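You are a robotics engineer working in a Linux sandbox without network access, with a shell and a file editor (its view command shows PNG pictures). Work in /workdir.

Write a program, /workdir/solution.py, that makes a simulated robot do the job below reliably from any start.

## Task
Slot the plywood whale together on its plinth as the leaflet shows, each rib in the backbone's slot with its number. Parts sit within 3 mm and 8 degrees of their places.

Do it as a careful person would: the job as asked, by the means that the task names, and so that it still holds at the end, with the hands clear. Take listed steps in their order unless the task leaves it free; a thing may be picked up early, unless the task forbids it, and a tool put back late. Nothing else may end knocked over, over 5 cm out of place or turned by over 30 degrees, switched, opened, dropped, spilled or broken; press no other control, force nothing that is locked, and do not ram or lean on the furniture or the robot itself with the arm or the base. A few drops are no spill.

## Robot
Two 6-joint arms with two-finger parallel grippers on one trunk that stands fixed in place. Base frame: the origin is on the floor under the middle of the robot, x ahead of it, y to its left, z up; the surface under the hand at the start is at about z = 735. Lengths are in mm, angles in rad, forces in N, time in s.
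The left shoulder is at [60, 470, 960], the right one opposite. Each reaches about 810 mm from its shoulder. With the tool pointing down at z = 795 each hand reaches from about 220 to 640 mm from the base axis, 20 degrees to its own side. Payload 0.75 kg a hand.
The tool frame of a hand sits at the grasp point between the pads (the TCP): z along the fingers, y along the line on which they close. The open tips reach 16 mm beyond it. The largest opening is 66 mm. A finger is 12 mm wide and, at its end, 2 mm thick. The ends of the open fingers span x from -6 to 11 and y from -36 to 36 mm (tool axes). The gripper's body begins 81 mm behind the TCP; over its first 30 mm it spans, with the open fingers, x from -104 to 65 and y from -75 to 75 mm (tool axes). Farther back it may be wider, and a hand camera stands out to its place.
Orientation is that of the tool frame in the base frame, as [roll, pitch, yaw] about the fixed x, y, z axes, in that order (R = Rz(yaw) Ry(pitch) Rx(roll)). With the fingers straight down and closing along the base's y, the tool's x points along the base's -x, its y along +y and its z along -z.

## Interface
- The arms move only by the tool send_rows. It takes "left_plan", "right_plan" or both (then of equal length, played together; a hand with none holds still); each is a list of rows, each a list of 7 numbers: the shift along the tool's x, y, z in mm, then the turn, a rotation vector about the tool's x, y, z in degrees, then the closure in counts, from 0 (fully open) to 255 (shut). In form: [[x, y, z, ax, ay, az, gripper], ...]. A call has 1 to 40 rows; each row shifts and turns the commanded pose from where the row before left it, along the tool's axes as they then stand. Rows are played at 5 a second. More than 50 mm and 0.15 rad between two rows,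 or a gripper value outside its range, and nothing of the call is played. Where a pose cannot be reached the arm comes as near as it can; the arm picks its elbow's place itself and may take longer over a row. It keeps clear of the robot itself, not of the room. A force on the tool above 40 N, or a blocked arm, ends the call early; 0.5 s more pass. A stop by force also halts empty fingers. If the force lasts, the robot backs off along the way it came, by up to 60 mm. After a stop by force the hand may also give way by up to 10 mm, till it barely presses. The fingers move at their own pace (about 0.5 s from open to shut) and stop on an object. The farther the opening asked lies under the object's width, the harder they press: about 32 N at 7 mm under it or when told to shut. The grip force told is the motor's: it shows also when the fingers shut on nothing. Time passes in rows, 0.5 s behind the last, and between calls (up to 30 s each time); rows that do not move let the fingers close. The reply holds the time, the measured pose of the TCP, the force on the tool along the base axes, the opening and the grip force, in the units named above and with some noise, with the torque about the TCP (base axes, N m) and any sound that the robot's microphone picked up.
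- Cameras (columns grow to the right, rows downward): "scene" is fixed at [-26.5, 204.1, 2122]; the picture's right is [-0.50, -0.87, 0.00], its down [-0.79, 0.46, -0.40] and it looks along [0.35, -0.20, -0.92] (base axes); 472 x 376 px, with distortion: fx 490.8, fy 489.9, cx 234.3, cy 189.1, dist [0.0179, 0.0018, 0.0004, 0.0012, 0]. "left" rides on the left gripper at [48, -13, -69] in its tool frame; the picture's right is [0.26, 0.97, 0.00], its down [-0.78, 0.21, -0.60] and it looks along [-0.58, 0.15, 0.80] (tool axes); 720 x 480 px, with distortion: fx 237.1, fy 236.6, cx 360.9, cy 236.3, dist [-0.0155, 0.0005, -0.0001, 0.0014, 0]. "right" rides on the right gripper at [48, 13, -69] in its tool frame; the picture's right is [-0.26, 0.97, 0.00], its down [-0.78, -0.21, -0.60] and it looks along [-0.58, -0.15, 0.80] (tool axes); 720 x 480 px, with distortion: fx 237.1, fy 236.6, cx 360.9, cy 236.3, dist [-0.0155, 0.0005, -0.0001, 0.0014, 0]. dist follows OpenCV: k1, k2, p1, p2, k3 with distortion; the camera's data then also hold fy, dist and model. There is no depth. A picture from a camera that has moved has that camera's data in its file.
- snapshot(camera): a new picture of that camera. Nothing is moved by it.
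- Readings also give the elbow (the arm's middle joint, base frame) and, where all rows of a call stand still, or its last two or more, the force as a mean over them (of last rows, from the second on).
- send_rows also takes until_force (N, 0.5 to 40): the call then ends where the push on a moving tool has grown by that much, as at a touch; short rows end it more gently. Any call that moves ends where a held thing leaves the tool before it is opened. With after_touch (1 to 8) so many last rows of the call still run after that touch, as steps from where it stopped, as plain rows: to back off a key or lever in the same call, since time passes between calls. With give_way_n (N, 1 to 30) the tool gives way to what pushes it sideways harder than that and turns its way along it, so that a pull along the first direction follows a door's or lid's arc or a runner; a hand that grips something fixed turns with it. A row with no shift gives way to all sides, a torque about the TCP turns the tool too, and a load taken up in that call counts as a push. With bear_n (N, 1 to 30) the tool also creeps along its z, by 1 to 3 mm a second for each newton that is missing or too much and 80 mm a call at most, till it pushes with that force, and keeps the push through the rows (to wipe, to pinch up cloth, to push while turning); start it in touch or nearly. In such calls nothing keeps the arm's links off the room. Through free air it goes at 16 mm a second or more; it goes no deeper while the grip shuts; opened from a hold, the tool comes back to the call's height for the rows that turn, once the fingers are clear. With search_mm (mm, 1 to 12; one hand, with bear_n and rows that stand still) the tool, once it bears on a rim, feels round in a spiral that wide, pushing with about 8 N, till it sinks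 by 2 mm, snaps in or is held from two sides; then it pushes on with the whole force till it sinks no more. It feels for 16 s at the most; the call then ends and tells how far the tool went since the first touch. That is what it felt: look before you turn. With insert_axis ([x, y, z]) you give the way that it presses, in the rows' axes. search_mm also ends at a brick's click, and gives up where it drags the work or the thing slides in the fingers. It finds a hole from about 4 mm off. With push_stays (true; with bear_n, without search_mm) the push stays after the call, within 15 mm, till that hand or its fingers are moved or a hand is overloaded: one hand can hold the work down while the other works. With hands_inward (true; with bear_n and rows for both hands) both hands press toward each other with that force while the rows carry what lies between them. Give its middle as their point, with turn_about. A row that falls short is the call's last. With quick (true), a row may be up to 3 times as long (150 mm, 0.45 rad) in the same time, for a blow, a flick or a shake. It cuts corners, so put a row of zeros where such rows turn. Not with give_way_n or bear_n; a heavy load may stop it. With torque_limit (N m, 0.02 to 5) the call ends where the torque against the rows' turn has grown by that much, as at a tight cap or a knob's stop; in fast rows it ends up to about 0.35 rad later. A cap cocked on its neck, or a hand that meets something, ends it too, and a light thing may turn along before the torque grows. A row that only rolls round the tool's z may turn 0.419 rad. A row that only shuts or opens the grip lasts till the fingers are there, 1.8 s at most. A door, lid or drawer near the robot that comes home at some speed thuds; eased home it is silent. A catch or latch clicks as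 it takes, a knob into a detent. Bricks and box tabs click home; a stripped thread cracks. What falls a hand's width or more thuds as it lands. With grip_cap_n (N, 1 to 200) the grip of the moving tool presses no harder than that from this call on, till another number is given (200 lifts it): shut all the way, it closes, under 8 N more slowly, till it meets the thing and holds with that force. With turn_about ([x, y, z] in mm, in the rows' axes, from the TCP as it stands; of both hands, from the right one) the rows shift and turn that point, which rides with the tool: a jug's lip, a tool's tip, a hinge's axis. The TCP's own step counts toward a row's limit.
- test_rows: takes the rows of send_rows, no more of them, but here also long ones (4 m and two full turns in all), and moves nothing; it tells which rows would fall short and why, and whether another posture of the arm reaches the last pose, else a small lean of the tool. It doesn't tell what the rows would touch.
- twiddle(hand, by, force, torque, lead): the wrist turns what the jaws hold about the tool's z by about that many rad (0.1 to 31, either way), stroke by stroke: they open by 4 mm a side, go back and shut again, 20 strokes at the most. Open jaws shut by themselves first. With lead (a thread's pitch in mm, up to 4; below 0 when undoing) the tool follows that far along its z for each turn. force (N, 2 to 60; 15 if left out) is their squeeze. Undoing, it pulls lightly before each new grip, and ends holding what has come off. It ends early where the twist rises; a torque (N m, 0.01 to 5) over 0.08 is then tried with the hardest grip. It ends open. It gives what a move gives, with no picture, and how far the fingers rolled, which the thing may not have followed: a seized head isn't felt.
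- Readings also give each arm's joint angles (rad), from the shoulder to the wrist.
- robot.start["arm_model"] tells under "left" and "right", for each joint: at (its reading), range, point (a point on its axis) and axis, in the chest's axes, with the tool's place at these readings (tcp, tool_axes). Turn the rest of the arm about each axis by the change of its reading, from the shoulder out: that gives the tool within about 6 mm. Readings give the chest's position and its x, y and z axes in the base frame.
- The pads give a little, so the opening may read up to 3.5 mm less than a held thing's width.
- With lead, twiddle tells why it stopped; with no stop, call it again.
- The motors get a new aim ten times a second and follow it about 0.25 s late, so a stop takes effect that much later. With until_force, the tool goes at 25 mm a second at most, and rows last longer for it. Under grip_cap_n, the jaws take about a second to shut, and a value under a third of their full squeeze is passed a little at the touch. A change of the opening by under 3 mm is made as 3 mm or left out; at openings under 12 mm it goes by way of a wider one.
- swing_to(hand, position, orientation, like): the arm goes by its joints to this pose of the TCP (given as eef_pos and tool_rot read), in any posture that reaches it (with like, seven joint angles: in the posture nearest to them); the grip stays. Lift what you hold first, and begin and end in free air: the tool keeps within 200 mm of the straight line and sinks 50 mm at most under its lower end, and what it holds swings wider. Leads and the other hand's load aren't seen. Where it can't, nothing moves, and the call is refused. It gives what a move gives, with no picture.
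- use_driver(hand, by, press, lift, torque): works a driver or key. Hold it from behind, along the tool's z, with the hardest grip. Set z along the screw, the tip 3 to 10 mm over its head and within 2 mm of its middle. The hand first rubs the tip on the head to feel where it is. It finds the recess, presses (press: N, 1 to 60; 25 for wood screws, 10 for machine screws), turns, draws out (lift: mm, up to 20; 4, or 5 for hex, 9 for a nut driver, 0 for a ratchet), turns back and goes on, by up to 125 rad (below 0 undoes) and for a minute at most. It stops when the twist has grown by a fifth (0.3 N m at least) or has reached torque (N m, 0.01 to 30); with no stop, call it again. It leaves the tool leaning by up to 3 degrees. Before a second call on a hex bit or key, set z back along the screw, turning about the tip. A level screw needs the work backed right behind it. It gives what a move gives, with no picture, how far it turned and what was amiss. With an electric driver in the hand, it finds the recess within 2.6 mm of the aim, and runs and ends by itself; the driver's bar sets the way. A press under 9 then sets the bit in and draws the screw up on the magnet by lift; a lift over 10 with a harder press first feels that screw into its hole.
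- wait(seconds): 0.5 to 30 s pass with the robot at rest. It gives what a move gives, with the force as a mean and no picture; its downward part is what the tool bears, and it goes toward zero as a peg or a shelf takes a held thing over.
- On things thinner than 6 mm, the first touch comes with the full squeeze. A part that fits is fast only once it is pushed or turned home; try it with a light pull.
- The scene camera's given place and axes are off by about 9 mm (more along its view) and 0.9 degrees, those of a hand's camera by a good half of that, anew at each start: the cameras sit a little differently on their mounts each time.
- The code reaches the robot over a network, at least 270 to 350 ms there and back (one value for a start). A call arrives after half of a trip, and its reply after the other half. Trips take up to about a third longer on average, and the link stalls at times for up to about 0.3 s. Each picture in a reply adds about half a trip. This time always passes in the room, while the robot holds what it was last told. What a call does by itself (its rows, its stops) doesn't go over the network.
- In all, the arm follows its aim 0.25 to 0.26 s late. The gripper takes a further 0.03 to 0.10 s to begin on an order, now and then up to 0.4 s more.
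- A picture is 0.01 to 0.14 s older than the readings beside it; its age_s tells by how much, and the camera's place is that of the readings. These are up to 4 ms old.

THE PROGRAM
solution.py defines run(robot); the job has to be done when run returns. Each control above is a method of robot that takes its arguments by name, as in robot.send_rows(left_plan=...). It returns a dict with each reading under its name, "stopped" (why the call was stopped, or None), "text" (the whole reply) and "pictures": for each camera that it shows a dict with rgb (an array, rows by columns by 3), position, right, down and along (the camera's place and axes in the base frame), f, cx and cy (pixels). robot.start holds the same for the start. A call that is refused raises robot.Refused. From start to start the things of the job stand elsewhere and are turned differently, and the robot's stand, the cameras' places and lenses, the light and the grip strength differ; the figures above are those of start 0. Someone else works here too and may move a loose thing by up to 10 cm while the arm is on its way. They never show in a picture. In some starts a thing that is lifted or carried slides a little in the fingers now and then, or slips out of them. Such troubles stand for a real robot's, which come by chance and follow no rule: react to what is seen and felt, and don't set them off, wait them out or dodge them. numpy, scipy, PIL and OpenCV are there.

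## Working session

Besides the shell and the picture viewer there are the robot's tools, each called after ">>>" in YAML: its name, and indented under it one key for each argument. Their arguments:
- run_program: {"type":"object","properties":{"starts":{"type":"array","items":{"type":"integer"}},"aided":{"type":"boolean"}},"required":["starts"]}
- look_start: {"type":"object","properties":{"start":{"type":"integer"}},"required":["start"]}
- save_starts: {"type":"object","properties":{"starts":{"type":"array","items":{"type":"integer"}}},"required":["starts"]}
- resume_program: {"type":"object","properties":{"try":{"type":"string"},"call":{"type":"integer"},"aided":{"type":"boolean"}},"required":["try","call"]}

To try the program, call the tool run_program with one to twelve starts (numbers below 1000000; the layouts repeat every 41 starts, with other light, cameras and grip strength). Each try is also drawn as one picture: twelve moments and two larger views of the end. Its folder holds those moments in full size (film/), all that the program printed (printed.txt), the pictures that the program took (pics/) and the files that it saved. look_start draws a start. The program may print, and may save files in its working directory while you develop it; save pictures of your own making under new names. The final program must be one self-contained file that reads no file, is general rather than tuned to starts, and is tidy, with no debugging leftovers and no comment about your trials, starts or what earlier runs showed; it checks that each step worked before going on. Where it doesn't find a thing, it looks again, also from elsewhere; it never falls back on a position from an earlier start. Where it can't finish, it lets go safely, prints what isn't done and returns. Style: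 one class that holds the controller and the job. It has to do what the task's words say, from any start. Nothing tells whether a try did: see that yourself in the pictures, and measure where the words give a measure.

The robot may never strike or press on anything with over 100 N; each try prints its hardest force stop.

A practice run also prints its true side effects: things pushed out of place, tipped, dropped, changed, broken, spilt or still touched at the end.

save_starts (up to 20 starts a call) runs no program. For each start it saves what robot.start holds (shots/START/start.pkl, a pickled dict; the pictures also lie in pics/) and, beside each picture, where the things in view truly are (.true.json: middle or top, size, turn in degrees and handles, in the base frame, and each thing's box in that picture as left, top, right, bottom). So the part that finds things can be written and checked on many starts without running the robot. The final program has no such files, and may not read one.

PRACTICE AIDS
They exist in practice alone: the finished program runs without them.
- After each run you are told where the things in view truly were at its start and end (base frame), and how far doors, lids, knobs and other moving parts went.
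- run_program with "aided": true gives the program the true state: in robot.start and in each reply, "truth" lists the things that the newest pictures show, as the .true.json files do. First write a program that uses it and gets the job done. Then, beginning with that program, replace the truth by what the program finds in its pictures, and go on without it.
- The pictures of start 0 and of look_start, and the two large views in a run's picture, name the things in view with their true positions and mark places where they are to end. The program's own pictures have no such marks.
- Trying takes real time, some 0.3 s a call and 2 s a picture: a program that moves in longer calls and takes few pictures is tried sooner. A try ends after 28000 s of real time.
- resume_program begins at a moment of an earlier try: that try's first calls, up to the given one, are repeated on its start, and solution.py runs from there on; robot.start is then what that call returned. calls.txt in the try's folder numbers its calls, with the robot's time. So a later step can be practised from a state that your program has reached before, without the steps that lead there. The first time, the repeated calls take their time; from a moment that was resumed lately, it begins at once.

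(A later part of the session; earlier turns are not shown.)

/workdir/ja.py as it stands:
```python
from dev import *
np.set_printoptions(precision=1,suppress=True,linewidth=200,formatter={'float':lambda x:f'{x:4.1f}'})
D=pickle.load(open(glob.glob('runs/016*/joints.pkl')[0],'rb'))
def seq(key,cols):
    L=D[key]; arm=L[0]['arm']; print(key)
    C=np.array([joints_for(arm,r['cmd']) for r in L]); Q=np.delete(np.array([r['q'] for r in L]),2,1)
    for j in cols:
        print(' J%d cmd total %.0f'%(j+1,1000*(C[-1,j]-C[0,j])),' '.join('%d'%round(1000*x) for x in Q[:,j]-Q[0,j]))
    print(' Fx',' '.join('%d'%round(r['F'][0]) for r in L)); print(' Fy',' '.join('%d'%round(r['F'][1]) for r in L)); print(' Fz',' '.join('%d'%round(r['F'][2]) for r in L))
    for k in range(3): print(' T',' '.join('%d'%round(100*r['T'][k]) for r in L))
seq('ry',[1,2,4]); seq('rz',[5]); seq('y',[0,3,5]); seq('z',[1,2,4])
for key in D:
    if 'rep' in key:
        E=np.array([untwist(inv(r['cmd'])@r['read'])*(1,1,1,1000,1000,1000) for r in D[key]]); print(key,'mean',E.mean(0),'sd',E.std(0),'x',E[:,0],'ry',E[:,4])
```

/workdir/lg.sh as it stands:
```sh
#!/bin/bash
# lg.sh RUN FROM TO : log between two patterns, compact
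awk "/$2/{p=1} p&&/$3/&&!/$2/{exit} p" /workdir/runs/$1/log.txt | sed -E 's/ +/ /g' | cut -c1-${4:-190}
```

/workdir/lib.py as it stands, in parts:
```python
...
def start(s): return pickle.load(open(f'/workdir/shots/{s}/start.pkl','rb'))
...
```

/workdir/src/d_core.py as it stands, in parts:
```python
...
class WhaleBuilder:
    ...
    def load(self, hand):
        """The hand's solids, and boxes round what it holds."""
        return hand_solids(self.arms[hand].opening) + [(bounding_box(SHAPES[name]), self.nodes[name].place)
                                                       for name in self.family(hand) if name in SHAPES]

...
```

```bash
cd /workdir && ./lg.sh 019_start8 "===== rib 6" "===== rib 7" 170
```

```text
===== rib 6 [('left', array([ 0. , 0. , 67.32, 180. , 0. , 0. ]), 6.0)]
 > pick left rib 6
 > travel left 24.0
l t 1488.9 at [377.5 482.1 897.6] lag [ 7 11 -8 -8 2 6] F [7.3, 1.2, -0.9] op 23.9 
 > grip left rib 6
 reg 163 left camera leftrack:429/436 spout:75/76 rib6:68/69 moved [-0.15 1.12 0.54 -0.05 -0.01 -0.19]
 > advance left 15
l t 1491.5 at [375.6 483.1 880.1] lag [ 7 -8 -10 -10 5 15] F [1.1, -0.5, 3.2] op 23.9 
l t 1493.3 at [374.9 484.2 868.1] lag [ 2 -7 -7 -9 3 8] F [1.9, 0.4, 2.8] op 23.9 
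l t 1495.0 at [374.6 484.2 857.2] lag [ 1 -11 -6 -17 7 12] F [1.3, 0.3, 3.0] op 23.9 
l t 1496.7 at [376.7 483.9 843.1] lag [ 0 -6 -8 -18 2 12] F [0.5, 0.9, 3.5] op 23.9 
 reg 164 left camera leftrack:377/393 spout:94/100 rib6:105/106 moved [ 0.1 -0.25 -0.04 0.01 0.03 -0.02]
 > advance left 7
l t 1498.9 at [375.2 484. 836.4] lag [ -1 -7 -5 -18 3 11] F [0.6, 0.5, 4.0] op 23.9 
l t 1500.3 at [376.3 482.2 831.2] lag [ -1 -9 -1 -10 -1 4] F [-0.2, 0.2, 3.8] op 23.9 
 reg 165 left camera leftrack:374/393 spout:95/106 rib6:111/112 moved [ 0.05 0.14 -0.16 0.05 0.01 -0.03]
 > advance left 6
l t 1502.4 at [376.3 483.9 827.9] lag [ -2 -10 1 -11 1 3] F [-0.5, 0.4, 2.8] op 23.9 
l t 1503.9 at [376.1 483.6 823.9] lag [ -2 -10 3 -15 1 13] F [-1.7, -0.6, 2.2] op 23.9 
l t 1505.4 at [377.3 483.8 819.8] lag [ -2 -8 3 -17 -1 14] F [-2.5, -0.2, 2.1] op 23.9 
 reg 166 left camera leftrack:343/359 spout:98/108 rib6:129/133 moved [-0.05 -0.15 -0.02 -0.04 0.02 -0.02]
 > enter left
l t 1507.8 at [379.8 483.2 819.9] lag [ 0 -5 4 -20 -3 16] F [-1.0, 0.6, 2.2] op 23.9 
l t 1509.4 at [378.3 481.4 819.9] lag [ 0 -3 5 -5 -4 5] F [-2.9, -0.6, 0.2] op 23.9 
l t 1511.1 at [380.3 482.9 820. ] lag [ 0 0 3 -12 -3 13] F [-0.6, -0.1, 0.5] op 23.9 
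l t 1512.8 at [378.8 482.6 820. ] lag [ 1 1 3 -12 -5 13] F [-3.7, -1.1, -0.3] op 23.9 
l t 1514.3 at [375.9 482.6 813.8] lag [ 1 -7 4 -14 -3 13] F [-5.1, -0.7, 1.7] op 23.9 
 grip miss [ 0.64 0.5 0.46 -1.28 0.43 -0.25]
l t 1516.0 at [376.2 482.8 813.7] lag [ 0 -4 1 -14 -1 13] F [-4.6, -0.7, 0.0] op 5.1 
l t 1517.6 at [376.6 482.8 814. ] lag [ 1 6 0 -15 1 6] F [-2.1, -0.6, -3.8] op 5.1 
 > back_off left 20.5 50
 > advance left 5
l t 1519.2 at [376.9 482.9 819.8] lag [ 0 14 -1 -14 -1 7] F [2.8, 0.7, -5.0] op 4.9 
l t 1520.7 at [376.4 482.8 823.2] lag [ 0 16 -2 -15 -1 14] F [0.9, 1.1, -5.6] op 4.9 
l t 1522.3 at [375.3 482.5 826.4] lag [ 1 18 -2 -16 1 16] F [0.8, -0.4, -5.9] op 4.9 
l t 1523.8 at [376.4 482.9 830.9] lag [ -1 17 -4 -14 0 11] F [3.6, 0.0, -4.8] op 4.9 
l t 1525.4 at [375.7 481.5 835.1] lag [ -1 16 -5 -10 1 9] F [3.6, -0.1, -4.5] op 4.9 
l t 1527.4 at [379.2 481.2 887.2] lag [ 2 18 3 -6 2 8] F [0.5, 0.2, -5.4] op 4.9 
 reg 167 left camera leftrack:423/433 spout:74/77 rib6:97/99 moved [ 0.21 -0.71 0.09 -0.02 -0.06 0.17]
 in hand [-0.6 0.08 -0.64 0.37 -0.26 0.07]
 > set_in left rib 6
 > travel left
l t 1541.4 at [378.4 53.2 978.1] lag [ 0 11 5 -16 0 10] F [-7.9, 10.6, -4.8] op 4.9 
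 reg 168 left camera plinth:142/142 backbone:274/310 rib1:57/61 rib2:58/67 rib3:118/131 rib4:63/72 rib5:26/32 bluewave:64/74 frontleg:7/10 nameplate:5/5 tealwave:34/48 hi
 in hand [-0.59 0.11 -0.55 0.33 -0.24 0.06]
 > advance left 14
l t 1544.0 at [375.7 50.4 964.5] lag [ 1 17 -5 -19 1 8] F [3.8, -5.1, 3.2] op 4.9 
l t 1545.8 at [375.8 51.7 952.3] lag [ 3 20 5 -18 -3 3] F [3.7, -5.5, 1.2] op 4.9 
l t 1547.5 at [376.3 50.9 944.6] lag [ 3 24 -4 -18 4 4] F [4.6, -7.2, 1.8] op 4.9 
l t 1549.2 at [376.3 51.3 933.8] lag [ 3 24 1 -18 1 4] F [5.6, -7.8, 2.1] op 4.9 
 reg 169 left camera plinth:131/131 backbone:310/362 rib1:74/80 rib2:81/92 rib3:131/145 rib4:76/97 rib5:61/76 bluewave:67/72 frontleg:3/7 nameplate:27/28 tealwave:37/46 h
 in hand [-0.57 0.13 -0.51 0.3 -0.28 0.03]
 > advance left 6
l t 1551.6 at [376.5 50.6 929.2] lag [ 4 26 -2 -17 1 4] F [4.0, -5.4, 0.8] op 4.9 
l t 1553.3 at [376.5 50.6 926.1] lag [ 4 26 -3 -17 1 3] F [5.7, -7.3, 1.2] op 4.9 
l t 1555.0 at [375.7 52. 918.6] lag [ 4 28 2 -17 -1 1] F [7.0, -9.3, 0.8] op 4.9 
 reg 170 left camera plinth:131/131 backbone:332/384 rib1:80/82 rib2:91/105 rib3:143/159 rib4:80/108 rib5:60/77 bluewave:73/83 frontleg:3/5 nameplate:35/35 tealwave:34/46
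 in hand [-0.56 0.14 -0.54 0.26 -0.32 0.02]
 hover miss [-0.44 1.06 -1.96 -0.21 0.08 -0.04]
 > enter left 1.5
l t 1557.4 at [376.1 51.5 918.9] lag [ 4 26 6 -17 1 8] F [3.7, -5.6, 0.5] op 4.9 
l t 1559.1 at [376.6 50.2 919.2] lag [ 4 27 7 -21 -2 6] F [2.7, -2.9, -1.7] op 4.9 
l t 1560.8 at [377.2 50.9 919.4] lag [ 1 27 6 -18 -3 2] F [2.6, -4.6, -1.4] op 4.9 
l t 1562.6 at [377.1 50.5 919.7] lag [ 1 26 10 -22 -7 3] F [6.8, -8.4, 0.2] op 4.9 
l t 1564.3 at [376.8 50.8 919.9] lag [ 1 26 9 -21 -2 2] F [4.8, -6.2, -0.6] op 4.9 
l t 1566.0 at [376.1 50.4 916.6] lag [ 2 4 11 -17 -5 3] F [-3.9, 4.7, 0.2] op 4.9 
 entered miss [-0.41 -1.47 3.45 -0.92 0.33 0.28]
 > advance left 3
l t 1567.7 at [376.3 50.9 916.2] lag [ 2 7 9 -17 -1 7] F [-4.9, 6.3, -1.7] op 4.9 
l t 1569.2 at [376.3 51.2 912.6] lag [ 2 7 10 -16 1 1] F [-7.0, 8.9, -2.1] op 4.9 
l t 1570.8 at [376.3 51. 911. ] lag [ 2 6 7 -18 7 3] F [-5.1, 7.3, 0.2] op 4.9 
 reg 171 left camera plinth:129/129 backbone:335/382 rib1:75/85 rib2:83/100 rib3:150/163 rib4:86/117 rib5:74/88 bluewave:67/76 frontleg:2/3 nameplate:34/34 tealwave:37/54
 in hand [-0.54 0.16 -0.53 0.2 -0.39 -0.03]
 inside miss True [-0.11 -0.19 3.38 -0.31 0.52 -0.19]
 > advance left 4
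l t 1573.2 at [377.3 50.1 911. ] lag [ 1 4 7 -17 -3 2] F [-1.2, 1.7, 2.1] op 4.9 
l t 1574.7 at [377.3 50.3 906.6] lag [ 2 5 8 -19 -5 3] F [-1.8, 4.1, 1.4] op 4.9 
l t 1576.3 at [377.3 50.1 902.3] lag [ 2 6 9 -19 -3 2] F [-3.9, 4.3, 1.2] op 4.9 
l t 1578.1 at [376.2 52.1 893.8] lag [ 1 11 4 -19 -1 5] F [2.3, -3.7, 1.2] op 4.9 
l t 1579.8 at [375.8 52.6 891.7] lag [ 1 14 2 -18 4 2] F [-0.8, 2.3, 0.0] op 4.9 
l t 1581.5 at [377. 51. 888.9] lag [ 1 16 -1 -19 -3 2] F [3.4, -4.9, 2.2] op 4.9 
l t 1583.2 at [375.3 52.7 883.2] lag [ 1 18 5 -20 -2 4] F [-1.6, 1.5, -2.0] op 4.9 
 reg 172 left camera plinth:108/124 backbone:304/355 rib1:97/104 rib2:108/129 rib3:156/171 rib4:85/124 rib5:90/108 bluewave:76/98 frontleg:4/4 nameplate:19/29 tealwave:7/
 in hand [-0.6 0.17 -0.39 0.13 -0.35 -0.03]
 hover miss [-0.69 0.74 -2.35 -0.23 0.82 0.76]
 > enter left 1.5
l t 1585.7 at [376.8 50.2 883.3] lag [ 1 19 5 -22 1 3] F [2.8, -3.4, 1.0] op 4.9 
l t 1587.2 at [376.2 51.2 879.4] lag [ 0 7 9 -19 1 4] F [-6.6, 7.5, -0.6] op 4.9 
 entered miss [-1.12 -0.14 1.59 -0.3 1.06 0.8 ]
 > advance left 3
l t 1588.9 at [377.3 50.4 880.3] lag [ 0 8 3 -15 5 5] F [-1.4, 3.4, 1.6] op 4.9 
l t 1590.4 at [377.1 51.3 876.1] lag [ 0 7 7 -16 -1 3] F [-5.4, 7.1, -0.9] op 4.9 
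l t 1592.0 at [377.5 51. 875.7] lag [ 0 4 8 -18 1 4] F [-2.6, 2.1, 1.4] op 4.9 
 reg 173 left camera plinth:121/121 backbone:306/351 rib1:77/82 rib2:106/132 rib3:142/157 rib4:92/128 rib5:99/105 bluewave:72/94 frontleg:4/4 nameplate:28/28 tealwave:32/
 in hand [-0.69 0.19 -0.34 0.09 -0.27 -0.04]
 inside miss True [ 0.17 0.13 3.37 -0.3 -0.12 -0.48]
 > advance left 3.5
l t 1594.4 at [377.7 51.2 875.5] lag [ 0 6 8 -19 2 7] F [-4.6, 4.2, 0.8] op 4.9 
l t 1595.9 at [378.1 50.6 873.5] lag [ 0 5 6 -24 2 12] F [-3.6, 3.9, 0.4] op 4.9 
l t 1597.5 at [378. 49.7 869.3] lag [ 0 7 6 -21 -2 12] F [-4.5, 5.3, 0.1] op 4.9 
l t 1598.9 at [378.2 49.5 868.1] lag [ 0 3 6 -20 -5 11] F [-0.8, 0.9, 2.7] op 4.9 
 reg 174 left camera plinth:118/118 backbone:314/369 rib1:35/35 rib2:96/125 rib3:137/153 rib4:85/130 rib5:98/107 bluewave:80/93 frontleg:6/6 nameplate:19/20 tealwave:48/6
 in hand [-0.79 0.2 -0.3 0.06 -0.09 -0.09]
 seated [ 0.05 -0.58 4.48 -0.27 -0.11 -0.07]
l t 1601.4 at [378.1 50.4 868.2] lag [ 5 25 6 -20 2 8] F [0.0, -1.0, -1.5] op 4.9 
 > back_off left 55.8956685384037 20
 > advance left 5
l t 1603.1 at [378.5 49.3 874.9] lag [ 4 35 6 -18 -6 7] F [8.2, -10.2, -1.7] op 4.9 
l t 1604.7 at [377.7 50.3 879.2] lag [ 2 34 7 -18 -3 2] F [4.9, -5.5, -3.0] op 4.9 
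l t 1606.2 at [377.4 50.9 884.1] lag [ 0 36 5 -15 5 0] F [4.7, -5.7, -3.5] op 4.9 
l t 1608.0 at [377.5 50.8 886.7] lag [ 0 31 16 -17 -3 4] F [-0.2, 0.8, -4.6] op 4.9 
l t 1609.7 at [378.3 49.2 893.4] lag [ 1 29 7 -18 0 4] F [3.9, -4.6, -1.6] op 4.9 
l t 1611.5 at [378.9 50.8 897.3] lag [ -1 26 11 -19 0 0] F [2.4, -2.9, -1.7] op 4.9 
l t 1613.2 at [379.1 48.7 903.8] lag [ -1 23 6 -21 -2 3] F [3.8, -4.7, -0.2] op 4.9 
l t 1614.9 at [378.1 49.7 906.5] lag [ -1 22 9 -22 0 4] F [-0.1, 0.3, -1.4] op 4.9 
l t 1616.7 at [378.1 50.7 909.2] lag [ -1 20 19 -17 -7 1] F [-2.3, 3.4, -3.0] op 4.9 
l t 1618.5 at [378.6 49.7 916.9] lag [ -1 38 12 -18 -1 4] F [0.5, 0.3, -4.1] op 4.9 
l t 1619.9 at [378.4 49.6 920.9] lag [ -1 36 10 -17 -5 4] F [3.4, -4.2, -3.6] op 4.9 
l t 1621.6 at [379.1 48.1 928. ] lag [ 0 33 0 -17 0 6] F [5.3, -6.3, -0.8] op 4.9 
l t 1623.4 at [381. 53.1 944.4] lag [ 4 32 23 -17 -12 2] F [0.7, -0.1, -4.5] op 4.9 
 reg 175 left camera plinth:134/134 backbone:321/366 rib1:65/69 rib2:70/81 rib3:128/141 rib4:60/79 rib5:36/43 bluewave:40/46 frontleg:9/11 nameplate:25/27 tealwave:41/58 
 in hand [-0.65 0.2 -0.15 0.16 -0.25 -0.05]
 > advance left 14
l t 1626.3 at [375.8 50.1 935.5] lag [ 0 29 1 -16 2 6] F [3.5, -3.8, -0.1] op 4.9 
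 reg 176 left camera plinth:130/130 backbone:317/371 rib1:68/76 rib2:77/87 rib3:126/144 rib4:76/95 rib5:52/67 bluewave:77/85 frontleg:6/8 nameplate:16/16 tealwave:35/52 h
 in hand [-0.61 0.21 -0.02 0.19 -0.34 -0.04]
 > advance left 6
l t 1628.6 at [376.4 49.6 932.7] lag [ 1 25 -2 -12 3 6] F [1.6, -1.9, -0.5] op 4.9 
l t 1630.6 at [377.3 49.8 928.2] lag [ 2 24 -9 -16 7 8] F [2.5, -2.0, -0.3] op 4.9 
l t 1632.3 at [377.2 50.3 922.5] lag [ 2 23 -8 -16 5 7] F [2.9, -3.7, -0.2] op 4.9 
 reg 177 left camera plinth:134/134 backbone:321/385 rib1:71/80 rib2:82/97 rib3:142/155 rib4:79/107 rib5:63/78 bluewave:60/65 frontleg:3/5 nameplate:31/33 tealwave:40/54 
 in hand [-0.59 0.22 0.07 0.17 -0.41 -0.05]
 hover miss [ 0.72 -1. 1.09 -0.65 -0.44 -0.01]
 > enter left 1.5
l t 1634.7 at [377.3 50. 922.1] lag [ 3 22 -6 -22 6 8] F [1.0, -0.8, -0.9] op 4.9 
l t 1636.4 at [376.6 49.4 920.6] lag [ 3 21 1 -18 -3 7] F [5.1, -6.3, 2.7] op 4.9 
l t 1638.1 at [376.9 49.6 920.1] lag [ 3 20 3 -14 -5 8] F [0.6, -1.5, -1.5] op 4.9 
l t 1639.7 at [376.4 51. 913.4] lag [ 3 10 3 -16 0 8] F [-3.9, 4.4, 0.0] op 4.9 
 entered miss [-0.71 1. -0.5 0.07 0.04 0.01]
 > advance left 3
l t 1641.3 at [378. 49.1 910.9] lag [ 3 8 4 -17 -3 7] F [1.4, -2.6, 3.0] op 4.9 
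l t 1643.0 at [378.1 49.1 910.2] lag [ 3 4 6 -17 -7 7] F [0.2, -0.1, 3.4] op 4.9 
 reg 178 left camera plinth:129/129 backbone:327/376 rib1:76/80 rib2:92/110 rib3:147/161 rib4:88/118 rib5:83/96 bluewave:73/81 frontleg:1/3 nameplate:32/32 tealwave:35/49
 in hand [-0.6 0.24 -0.19 0.14 -0.41 -0.08]
 inside miss True [ 1.08 -0.76 2.14 -0.36 -0.51 -0.07]
 > advance left 4
l t 1645.6 at [376.8 50.2 906.5] lag [ 4 7 8 -20 -3 7] F [-3.1, 4.5, 1.7] op 4.9 
l t 1647.2 at [377.8 48.9 901.6] lag [ 3 12 7 -19 3 6] F [-7.4, 9.0, -1.9] op 4.9 
l t 1648.7 at [378.5 48. 900.2] lag [ 3 10 4 -17 0 2] F [-3.3, 6.0, 0.8] op 4.9 
l t 1650.2 at [378.4 48.3 894.2] lag [ 3 9 7 -18 -7 6] F [-5.4, 6.4, -0.7] op 4.9 
l t 1651.9 at [378.1 48.5 893.6] lag [ 4 6 8 -19 -6 7] F [-2.7, 2.8, 0.7] op 4.9 
l t 1653.4 at [378.4 47.9 889. ] lag [ 4 12 3 -17 9 8] F [-4.3, 5.2, 0.7] op 4.9 
l t 1654.9 at [379.2 46.8 886.7] lag [ 3 8 1 -16 2 6] F [-3.8, 3.9, 0.1] op 4.9 
 reg 179 left camera plinth:68/127 backbone:314/360 rib1:88/100 rib2:99/119 rib3:138/159 rib4:100/131 rib5:116/121 bluewave:58/69 frontleg:3/3 nameplate:13/30 tealwave:2/
 in hand [-0.58 0.25 -0.04 0.12 -0.49 -0.09]
 hover miss [-0.11 -2.55 0.91 0.76 0.31 -0.9 ]
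 > enter left 1.5
l t 1657.3 at [377.8 47.4 886.9] lag [ 2 11 0 -11 4 7] F [-4.4, 6.1, 0.6] op 4.9 
l t 1659.0 at [379.1 46.6 888.3] lag [ 2 16 -8 -14 11 7] F [-1.7, 1.6, 1.2] op 4.9 
l t 1660.7 at [378.9 47.6 878.5] lag [ 2 7 -6 -17 6 6] F [1.5, -1.4, 2.0] op 4.9 
 entered miss [ 0.29 0.43 0.26 1.84 0.63 -0.92]
 > advance left 3
l t 1662.4 at [376.5 50.3 875.1] lag [ 2 40 -9 -19 8 2] F [7.8, -11.4, -0.6] op 4.9 
l t 1664.2 at [376.9 49.7 874.9] lag [ 2 35 -4 -18 1 5] F [7.9, -10.5, -0.9] op 4.9 
l t 1665.9 at [376.4 50.5 872.3] lag [ 2 32 -4 -18 5 4] F [2.4, -3.6, -1.9] op 4.9 
 reg 180 left camera plinth:124/124 backbone:298/339 rib1:58/60 rib2:111/139 rib3:145/162 rib4:94/134 rib5:99/108 bluewave:87/107 frontleg:3/3 nameplate:24/24 tealwave:32
 in hand [-0.64 0.24 -0.05 0.1 -0.46 -0.1 ]
 inside miss True [-0.29 0.26 -0.26 0.04 0.21 0.56]
 > advance left 3.5
l t 1668.3 at [376.7 50.4 871.2] lag [ 1 29 -10 -20 10 9] F [0.3, -1.0, -1.3] op 4.9 
l t 1670.0 at [376.9 50.5 867.1] lag [ 1 29 -8 -21 4 7] F [5.0, -7.0, 0.5] op 4.9 
l t 1671.7 at [376.2 51.2 863.6] lag [ 1 26 -2 -22 0 6] F [3.4, -5.1, -0.3] op 4.9 
 reg 181 left camera plinth:132/134 backbone:316/376 rib1:25/27 rib2:95/127 rib3:138/159 rib4:85/130 rib5:98/103 bluewave:89/106 frontleg:5/6 nameplate:18/18 tealwave:39/
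 in hand [-0.72 0.23 -0.05 0.05 -0.28 -0.14]
 seated [ 0.16 -0.38 -0.25 -0.64 -0.5 -0.18]
 > let_go left rib 6
l t 1673.9 at [376.2 51.4 863.8] lag [ 4 22 0 -18 5 8] F [-1.7, 2.6, -1.5] op 4.9 
l t 1675.6 at [376.4 51.2 863.8] lag [ 3 22 0 -17 3 7] F [2.0, -2.8, 0.8] op 12.9 
 > back_off left 26 45
 > advance left 5
l t 1677.2 at [376.6 52. 865.9] lag [ 2 41 0 -18 2 7] F [3.6, -4.4, -4.6] op 12.9 
l t 1678.8 at [376.5 52.1 870.3] lag [ 1 39 1 -23 0 12] F [3.2, -4.7, -4.1] op 12.9 
l t 1680.3 at [376.8 51.9 875. ] lag [ 0 38 3 -22 -2 11] F [4.4, -4.5, -3.8] op 12.9 
l t 1681.9 at [376. 52. 880.4] lag [ 0 32 15 -19 -4 3] F [-1.0, 1.1, -4.8] op 12.9 
l t 1683.7 at [377.2 50.5 886.1] lag [ 0 31 5 -20 -1 7] F [4.3, -4.3, -0.7] op 12.9 
l t 1685.2 at [377.4 50.5 888.2] lag [ -1 39 3 -19 -8 11] F [4.2, -6.6, -3.7] op 12.9 
l t 1687.2 at [376.9 51.7 934.8] lag [ 0 33 12 -18 -4 5] F [-1.6, 2.1, -4.6] op 12.9 
 reg 182 left camera plinth:142/142 backbone:336/384 rib1:72/78 rib2:79/90 rib6:79/88 rib3:138/149 rib4:74/92 rib5:45/49 bluewave:72/81 frontleg:5/7 nameplate:32/33 tealw
 placed [-0.03 0.07 -0.55 0.04 -0.1 -0.02] backbone [-0.39 0.46 0.3 0.15 -0.02 0. ]
 > install rib 7
```

```bash
cd /workdir && ls runs | tr '\n' ' '; wc -l ex_*.py ja.py jp.py dev.py; cat ex_d.py | head -70; cat jp.py | head -50; cat dev.py
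```

```text
002_start1 003_start0 005_start0 006_start0 006_start14 006_start8 007_start0 008_start2 009_start2 009_start6 010_start8 011_start3 011_start8 012_start3 013_start0 013_start2 013_start8 014_start2 014_start8 015_start2 015_start8 016_start8 017_start8 018_start0 018_start2 018_start8 019_start12 019_start2 019_start3 019_start4 019_start7 019_start8    56 ex_a.py
   18 ex_b.py
   16 ex_c.py
   24 ex_d.py
   14 ja.py
   15 jp.py
   17 dev.py
  160 total

def run(robot):
    b = Dev(robot); out = []
    rng = np.random.default_rng(1); focus = move(0, 0, 60)
    for hand, tool in (('left', facing((372, 110, 900), 0, -80)), ('left', facing((600, 400, 900), 0, 0, 15)), ('right', facing((400, -100, 900), 0, 0))):
        arm = b.arms[hand]; b.park(OTHER[hand])
        for k in range(8):
            t = move(*rng.uniform(-15, 15, 2)) @ tool; g = t @ focus
            def err(h): return (b.where(hand) @ focus)[:3, 3] - (move(z=h) @ g)[:3, 3]
            b.travel(hand, move(z=60) @ t)
            ok = b.advance(hand, focus, move(z=20) @ g, -UP, 14); e20 = err(20)
            ok2 = b.advance(hand, focus, move(z=5) @ g, -UP, 6); e5 = err(5)
            n = b.enter(hand, focus, g, joints=(3, 4) if k % 2 else (0, 2)); e0 = err(0)
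            l = (adjoint(inv(focus)) @ b.nodes[hand].basis[:, 13])[:3]; l = (b.where(hand) @ focus)[:3, :3] @ l; cross = e0 - l * e0[2] / l[2]
            es = []
            for h in range(-5, -26, -5):
                b.advance(hand, focus, move(z=h) @ g, -UP, 9, False); es.append(err(h))
            up = []
            for h in range(-19, 2, 5):
                b.advance(hand, focus, move(z=h) @ g, UP, 9, False); up.append(err(h))
            say('RES', hand, k % 2, ok, ok2, 'n', n, 'e20', e20, 'e5', e5, 'cross', cross[:2], round(e0[2], 1), 'in', np.sqrt(np.mean(np.square(es), 0)), np.max(np.abs(es), 0), 'up', np.max(np.abs(up), 0), 'fr', 1000 * arm.friction)
            out.append(np.r_[k % 2, n, e20, e5, cross[:2], e0[2], np.sqrt(np.mean(np.square(es), 0)), np.sqrt(np.mean(np.square(up), 0))])
    out = np.array(out)
    for v in (0, 1): print('rms', np.sqrt((out[out[:, 0] == v] ** 2).mean(0)))
import pickle,numpy as np,cv2,sys
def plot(series,w=300,h=230,lim=None,title=''):
    im=np.full((h,w,3),255,'u1')
    allp=np.vstack([np.c_[x,y] for x,y,_ in series]); lo,hi=allp.min(0),allp.max(0)
    f=lambda x,y:(int(10+(x-lo[0])/(hi[0]-lo[0]+1e-9)*(w-20)),int(h-10-(y-lo[1])/(hi[1]-lo[1]+1e-9)*(h-30)))
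    for x,y,c in series:
        for k in range(len(x)):
            if k: cv2.line(im,f(x[k-1],y[k-1]),f(x[k],y[k]),c,1,cv2.LINE_AA)
            cv2.circle(im,f(x[k],y[k]),2,(0,0,200),-1)
    cv2.putText(im,f'{title} x{hi[0]-lo[0]:.0f} y[{lo[1]:.1f},{hi[1]:.1f}]',(4,12),0,.42,(0,0,0),1); cv2.rectangle(im,(0,0),(w-1,h-1),(0,0,0))
    return im
if __name__=='__main__':
    D=pickle.load(open(sys.argv[1],'rb'))
    rows=[np.hstack([plot([(1000*d[:,6+j],1000*(d[:,6+j]-d[:,j]),(150,150,150))],title=f'J{j+1}') for j in range(6)]) for d in D]
    cv2.imwrite('v/j.png',np.vstack(rows))
import sys
from lib import *
exec(''.join(open(f).read() for f in sorted(glob.glob('/workdir/src/[a-w]_*.py'))))
np.set_printoptions(precision=2,suppress=True,linewidth=170)
_o=open('/workdir/old/dev1.py').read(); exec(_o[_o.index('def V('):_o.index('def calib_mount')].replace("getattr(s,'support',np.ones(len(P)))","getattr(s,'support',getattr(s,'hit',np.ones(len(P))))")); exec(_o[_o.index('def shape_ba'):])
def rundir(run): return glob.glob(f'/workdir/runs/{run:03d}_*' if isinstance(run,int) else f'/workdir/runs/{run}')[0]
def LV(run,n):
    v=Record(**pickle.load(open(f'{rundir(run)}/view_{n:03d}.pkl','rb'))); v.rgb=cv2.imdecode(v.rgb,1).astype('f4'); v.cam=v.where[v.eye]; return v
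def show(v,gamma=.8,flip=True):
    im=(255*(v.rgb/255)**gamma).astype('u1'); im=np.ascontiguousarray(im[::-1,::-1] if flip and 'scene' not in v.eye else im); cv2.putText(im,str(v.n),(6,22),0,.7,(0,255,0),2); return im
def deg(p): t = untwist(p); return np.r_[t[:3], np.degrees(t[3:])]
def fitpart(v,name,place,shape=None,sig=spread(6,3),extra=(),reaches=(30,12,6,3,3)):
    """6-dof fit of one mesh; place: model->camera"""
    shape=shape or SHAPES[name]; c=move(*shape.points.mean(0)); gain=adjoint(c)*sig; state=np.zeros(6)
    for r in reaches:
        s=refine(v,[(shape,place)]+list(extra),[0],{0:gain},state,r); place=place@twist(gain@(s.state-state)); state=s.state
    return place,s
```

```bash
cd /workdir && cat ex_b.py ex_c.py; for r in 014_start2 015_start2 016_start8 017_start8; do echo $r; ls runs/$r | grep -v view | tr '\n' ' '; done; python - <<'E'
import pickle
st=pickle.load(open('shots/0/start.pkl','rb'))
print(st.keys()); print(st['text'][:3000])
E
```

```text
def run(robot):
    b = Dev(robot); b.survey(); last = None
    for name in SEATS:
        cost, hand, grasp, turned = b.plan(name); say('PLAN', name, hand, round(cost, 2), grasp.tag, heading(turned))
        if not np.isfinite(cost): continue
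        o = OTHER[hand]; s = SIDE[hand]
        b.take(hand, name, grasp)
        if name not in ('backbone', 'hind leg', 'teal wave'):
            try:
                b.travel(hand, facing((400, s * 70, 1010), 0, 0, 0, 0) if name != 'fluke' else facing((400, s * 70, 1010), 0, 90, 50))
                c = apply(b.where(name), SHAPES[name].points.mean(0))
                for yaw, pitch in ((s * 90, 70), (s * 65, 70)):
                    b.travel(o, facing(c, 85 if name != 'fluke' else 120, yaw, pitch), 66); b.picture(o, name)
            except Trouble as e: say('TROUBLE', e)
            b.park(o)
        b.set_in(hand, name, turned)
        b.park(hand)

def run(robot):
    b = Dev(robot); hand='right'; arm=b.arms[hand]
    b.park('left'); b.park('right')
    def test(goals):
        rows=[]; last=arm.command
        for g in goals:
            st=untwist(inv(last)@g); rows.append([*st[:3].tolist(),*np.degrees(st[3:]).tolist(),0]); last=g
        t=robot.test_rows(right_plan=rows)['text']; m=re.search(r'row (\d): ([^;]*); short by ([\d.]+)',t)
        return f'{m[1]}{m[2][8:14]}:{m[3]}' if m else 'ok'
    for y in (-60,-300):
      for yaw,pitch in ((90,0),(0,0),(180,0)):
        say('down',y,yaw,[(x,test([facing((x,y,950),0,yaw,pitch),facing((x,y,750),0,yaw,pitch)])) for x in range(190,280,10)])
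    for z in (750,790,830,870):
        say('back',z,[(yaw,p,test([facing((480,-200,z),0,yaw,p),facing((160,-200,z),0,yaw,p)])) for yaw,p in ((90,0),(0,0),(0,30),(0,45),(0,-15))])
    b.picture('scene')
014_start2
calls.txt film film.png joints.pkl pics printed.txt solution.py 015_start2
calls.txt film film.png log.txt pics printed.txt solution.py 016_start8
calls.txt film film.png joints.pkl log.txt pics printed.txt solution.py 017_start8
calls.txt film film.png log.txt pics printed.txt solution.py dict_keys(['stopped', 'text', 't', 'left_eef_pos', 'left_tool_rot', 'left_wrist_force', 'left_ft_torque', 'left_opening', 'left_gripper_force', 'left_joint angles', 'left_elbow', 'right_eef_pos', 'right_tool_rot', 'right_wrist_force', 'right_ft_torque', 'right_opening', 'right_gripper_force', 'right_joint angles', 'right_elbow', 'chest position', 'chest axes', 'pictures', 'arm_model'])
t: 0.0
left_eef_pos: [287.4, 7.9, 948.0]
left_tool_rot: [3.126, -0.009, 3.135]
left_wrist_force: [-0.2, 0.2, 0.2]
left_ft_torque: [0.02, -0.01, 0.01]
left_opening: 65.9
left_gripper_force: 0.0
left_joint angles: [1.114, 0.606, 0.0, 1.049, 0.002, 1.504, 1.107]
left_elbow: [157.0, 273.1, 1173.3]
right_eef_pos: [422.3, -397.2, 977.7]
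right_tool_rot: [-3.136, -0.014, -3.138]
right_wrist_force: [0.6, -0.4, -0.5]
right_ft_torque: [-0.01, -0.02, -0.02]
right_opening: 65.9
right_gripper_force: 0.1
right_joint angles: [0.199, 0.077, 0.0, 1.752, -0.002, 1.326, 0.195]
right_elbow: [141.1, -453.9, 1253.8]
chest position: [0.1, 0.1, 959.9]
chest axes: [[1.0, 0.0, 0.0], [0.0, 1.0, 0.0], [0.0, 0.0, 1.0]]
```

```bash
cd /workdir && sed -n '/^def run/,$p' runs/014_start2/solution.py | tail -25; sed -n '/^def run/,$p' runs/016_start8/solution.py | tail -25; python jp.py runs/014_start8/joints.pkl
```

```text
            raise
    setattr(Dev, name, f)
for _n in 'line_up advance back_off travel grip let_go pick hand_over set_in install'.split(): _trace(_n)
def run(robot):
    b = Dev(robot)
    try: b.build()
    except Exception as e:
        say(traceback.format_exc()); print('EXC', repr(e))
        for c in ('scene', 'left', 'right'): b.picture(c)

def run(robot):
    b = WhaleBuilder(robot); out = []
    rng = np.random.default_rng(1)
    for hand, tool in (('left', facing((372, 110, 900), 0, -80)), ('left', facing((560, 400, 930), 0, 0, 15)), ('right', facing((400, -100, 900), 0, 0)), ('right', facing((320, -420, 900), 0, 0))):
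        arm = b.arms[hand]
        b.park(OTHER[hand]); b.travel(hand, tool)
        q0 = joints_for(arm, arm.command); q = q0.copy(); s = rng.choice([-1, 1], 6); rec = []
        for k in range(110):
            if k % 12 not in (10, 11):
                s = np.where(rng.random(6) < 0.1, -s, s); s = np.where(abs(q - q0) > 0.035, -np.sign(q - q0), s)
                q = q + s * rng.uniform(0.001, 0.009 if k < 70 else 0.004, 6)
            b.play(hand, [tool_at(arm, q)], pace=6 if k % 24 < 12 else 2.5)
            rec.append(np.r_[joints_for(arm, arm.command), joints_for(arm, arm.reading)])
        out.append(np.array(rec))
    pickle.dump(out, open('joints.pkl', 'wb'))
            if not getattr(e, 'said', 0): say('!! TROUBLE in', name, type(e).__name__, e); e.said = 1
            raise
    setattr(Dev, name, f)
for _n in 'enter advance back_off travel grip let_go pick hand_over set_in install'.split(): _trace(_n)
def run(robot):
    b = Dev(robot)
    try: b.build()
    except Exception as e:
        say(traceback.format_exc()); print('EXC', repr(e))
        for c in ('scene', 'left', 'right'): b.picture(c)

def run(robot):
    b = Dev(robot); out = {}
    hand = 'right'; arm = b.arms[hand]; b.park('left')
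    t0 = facing((480, -470, 900), 0, 0)
    def rec(key):
        r = b.reply; out.setdefault(key, []).append(dict(cmd=arm.command, read=arm.reading, F=r[hand + '_wrist_force'], T=r[hand + '_ft_torque'], q=r[hand + '_joint angles'], arm=Record(**vars(arm))))
    for key, step, n in (('ry', turn('y', 0.06), 40), ('rz', turn('z', 0.06), 30), ('x', move(0.15), 50), ('y', move(0, 0.15), 40), ('z', move(0, 0, 0.2), 40)):
        b.travel(hand, move(z=40) @ t0); b.play(hand, [t0], pace=10); rec(key)
        for k in range(n):
            b.play(hand, [arm.command @ step], still=3); rec(key)
    for pace, still in ((30, 2), (3, 2), (1, 2), (30, 6)):
        for k in range(10):
            b.play(hand, [move(z=25) @ t0]); b.play(hand, [move(0.3 * k) @ t0], pace=pace, still=still); rec(f'rep{pace}_{still}')
    pickle.dump(out, open('joints.pkl', 'wb'))
```

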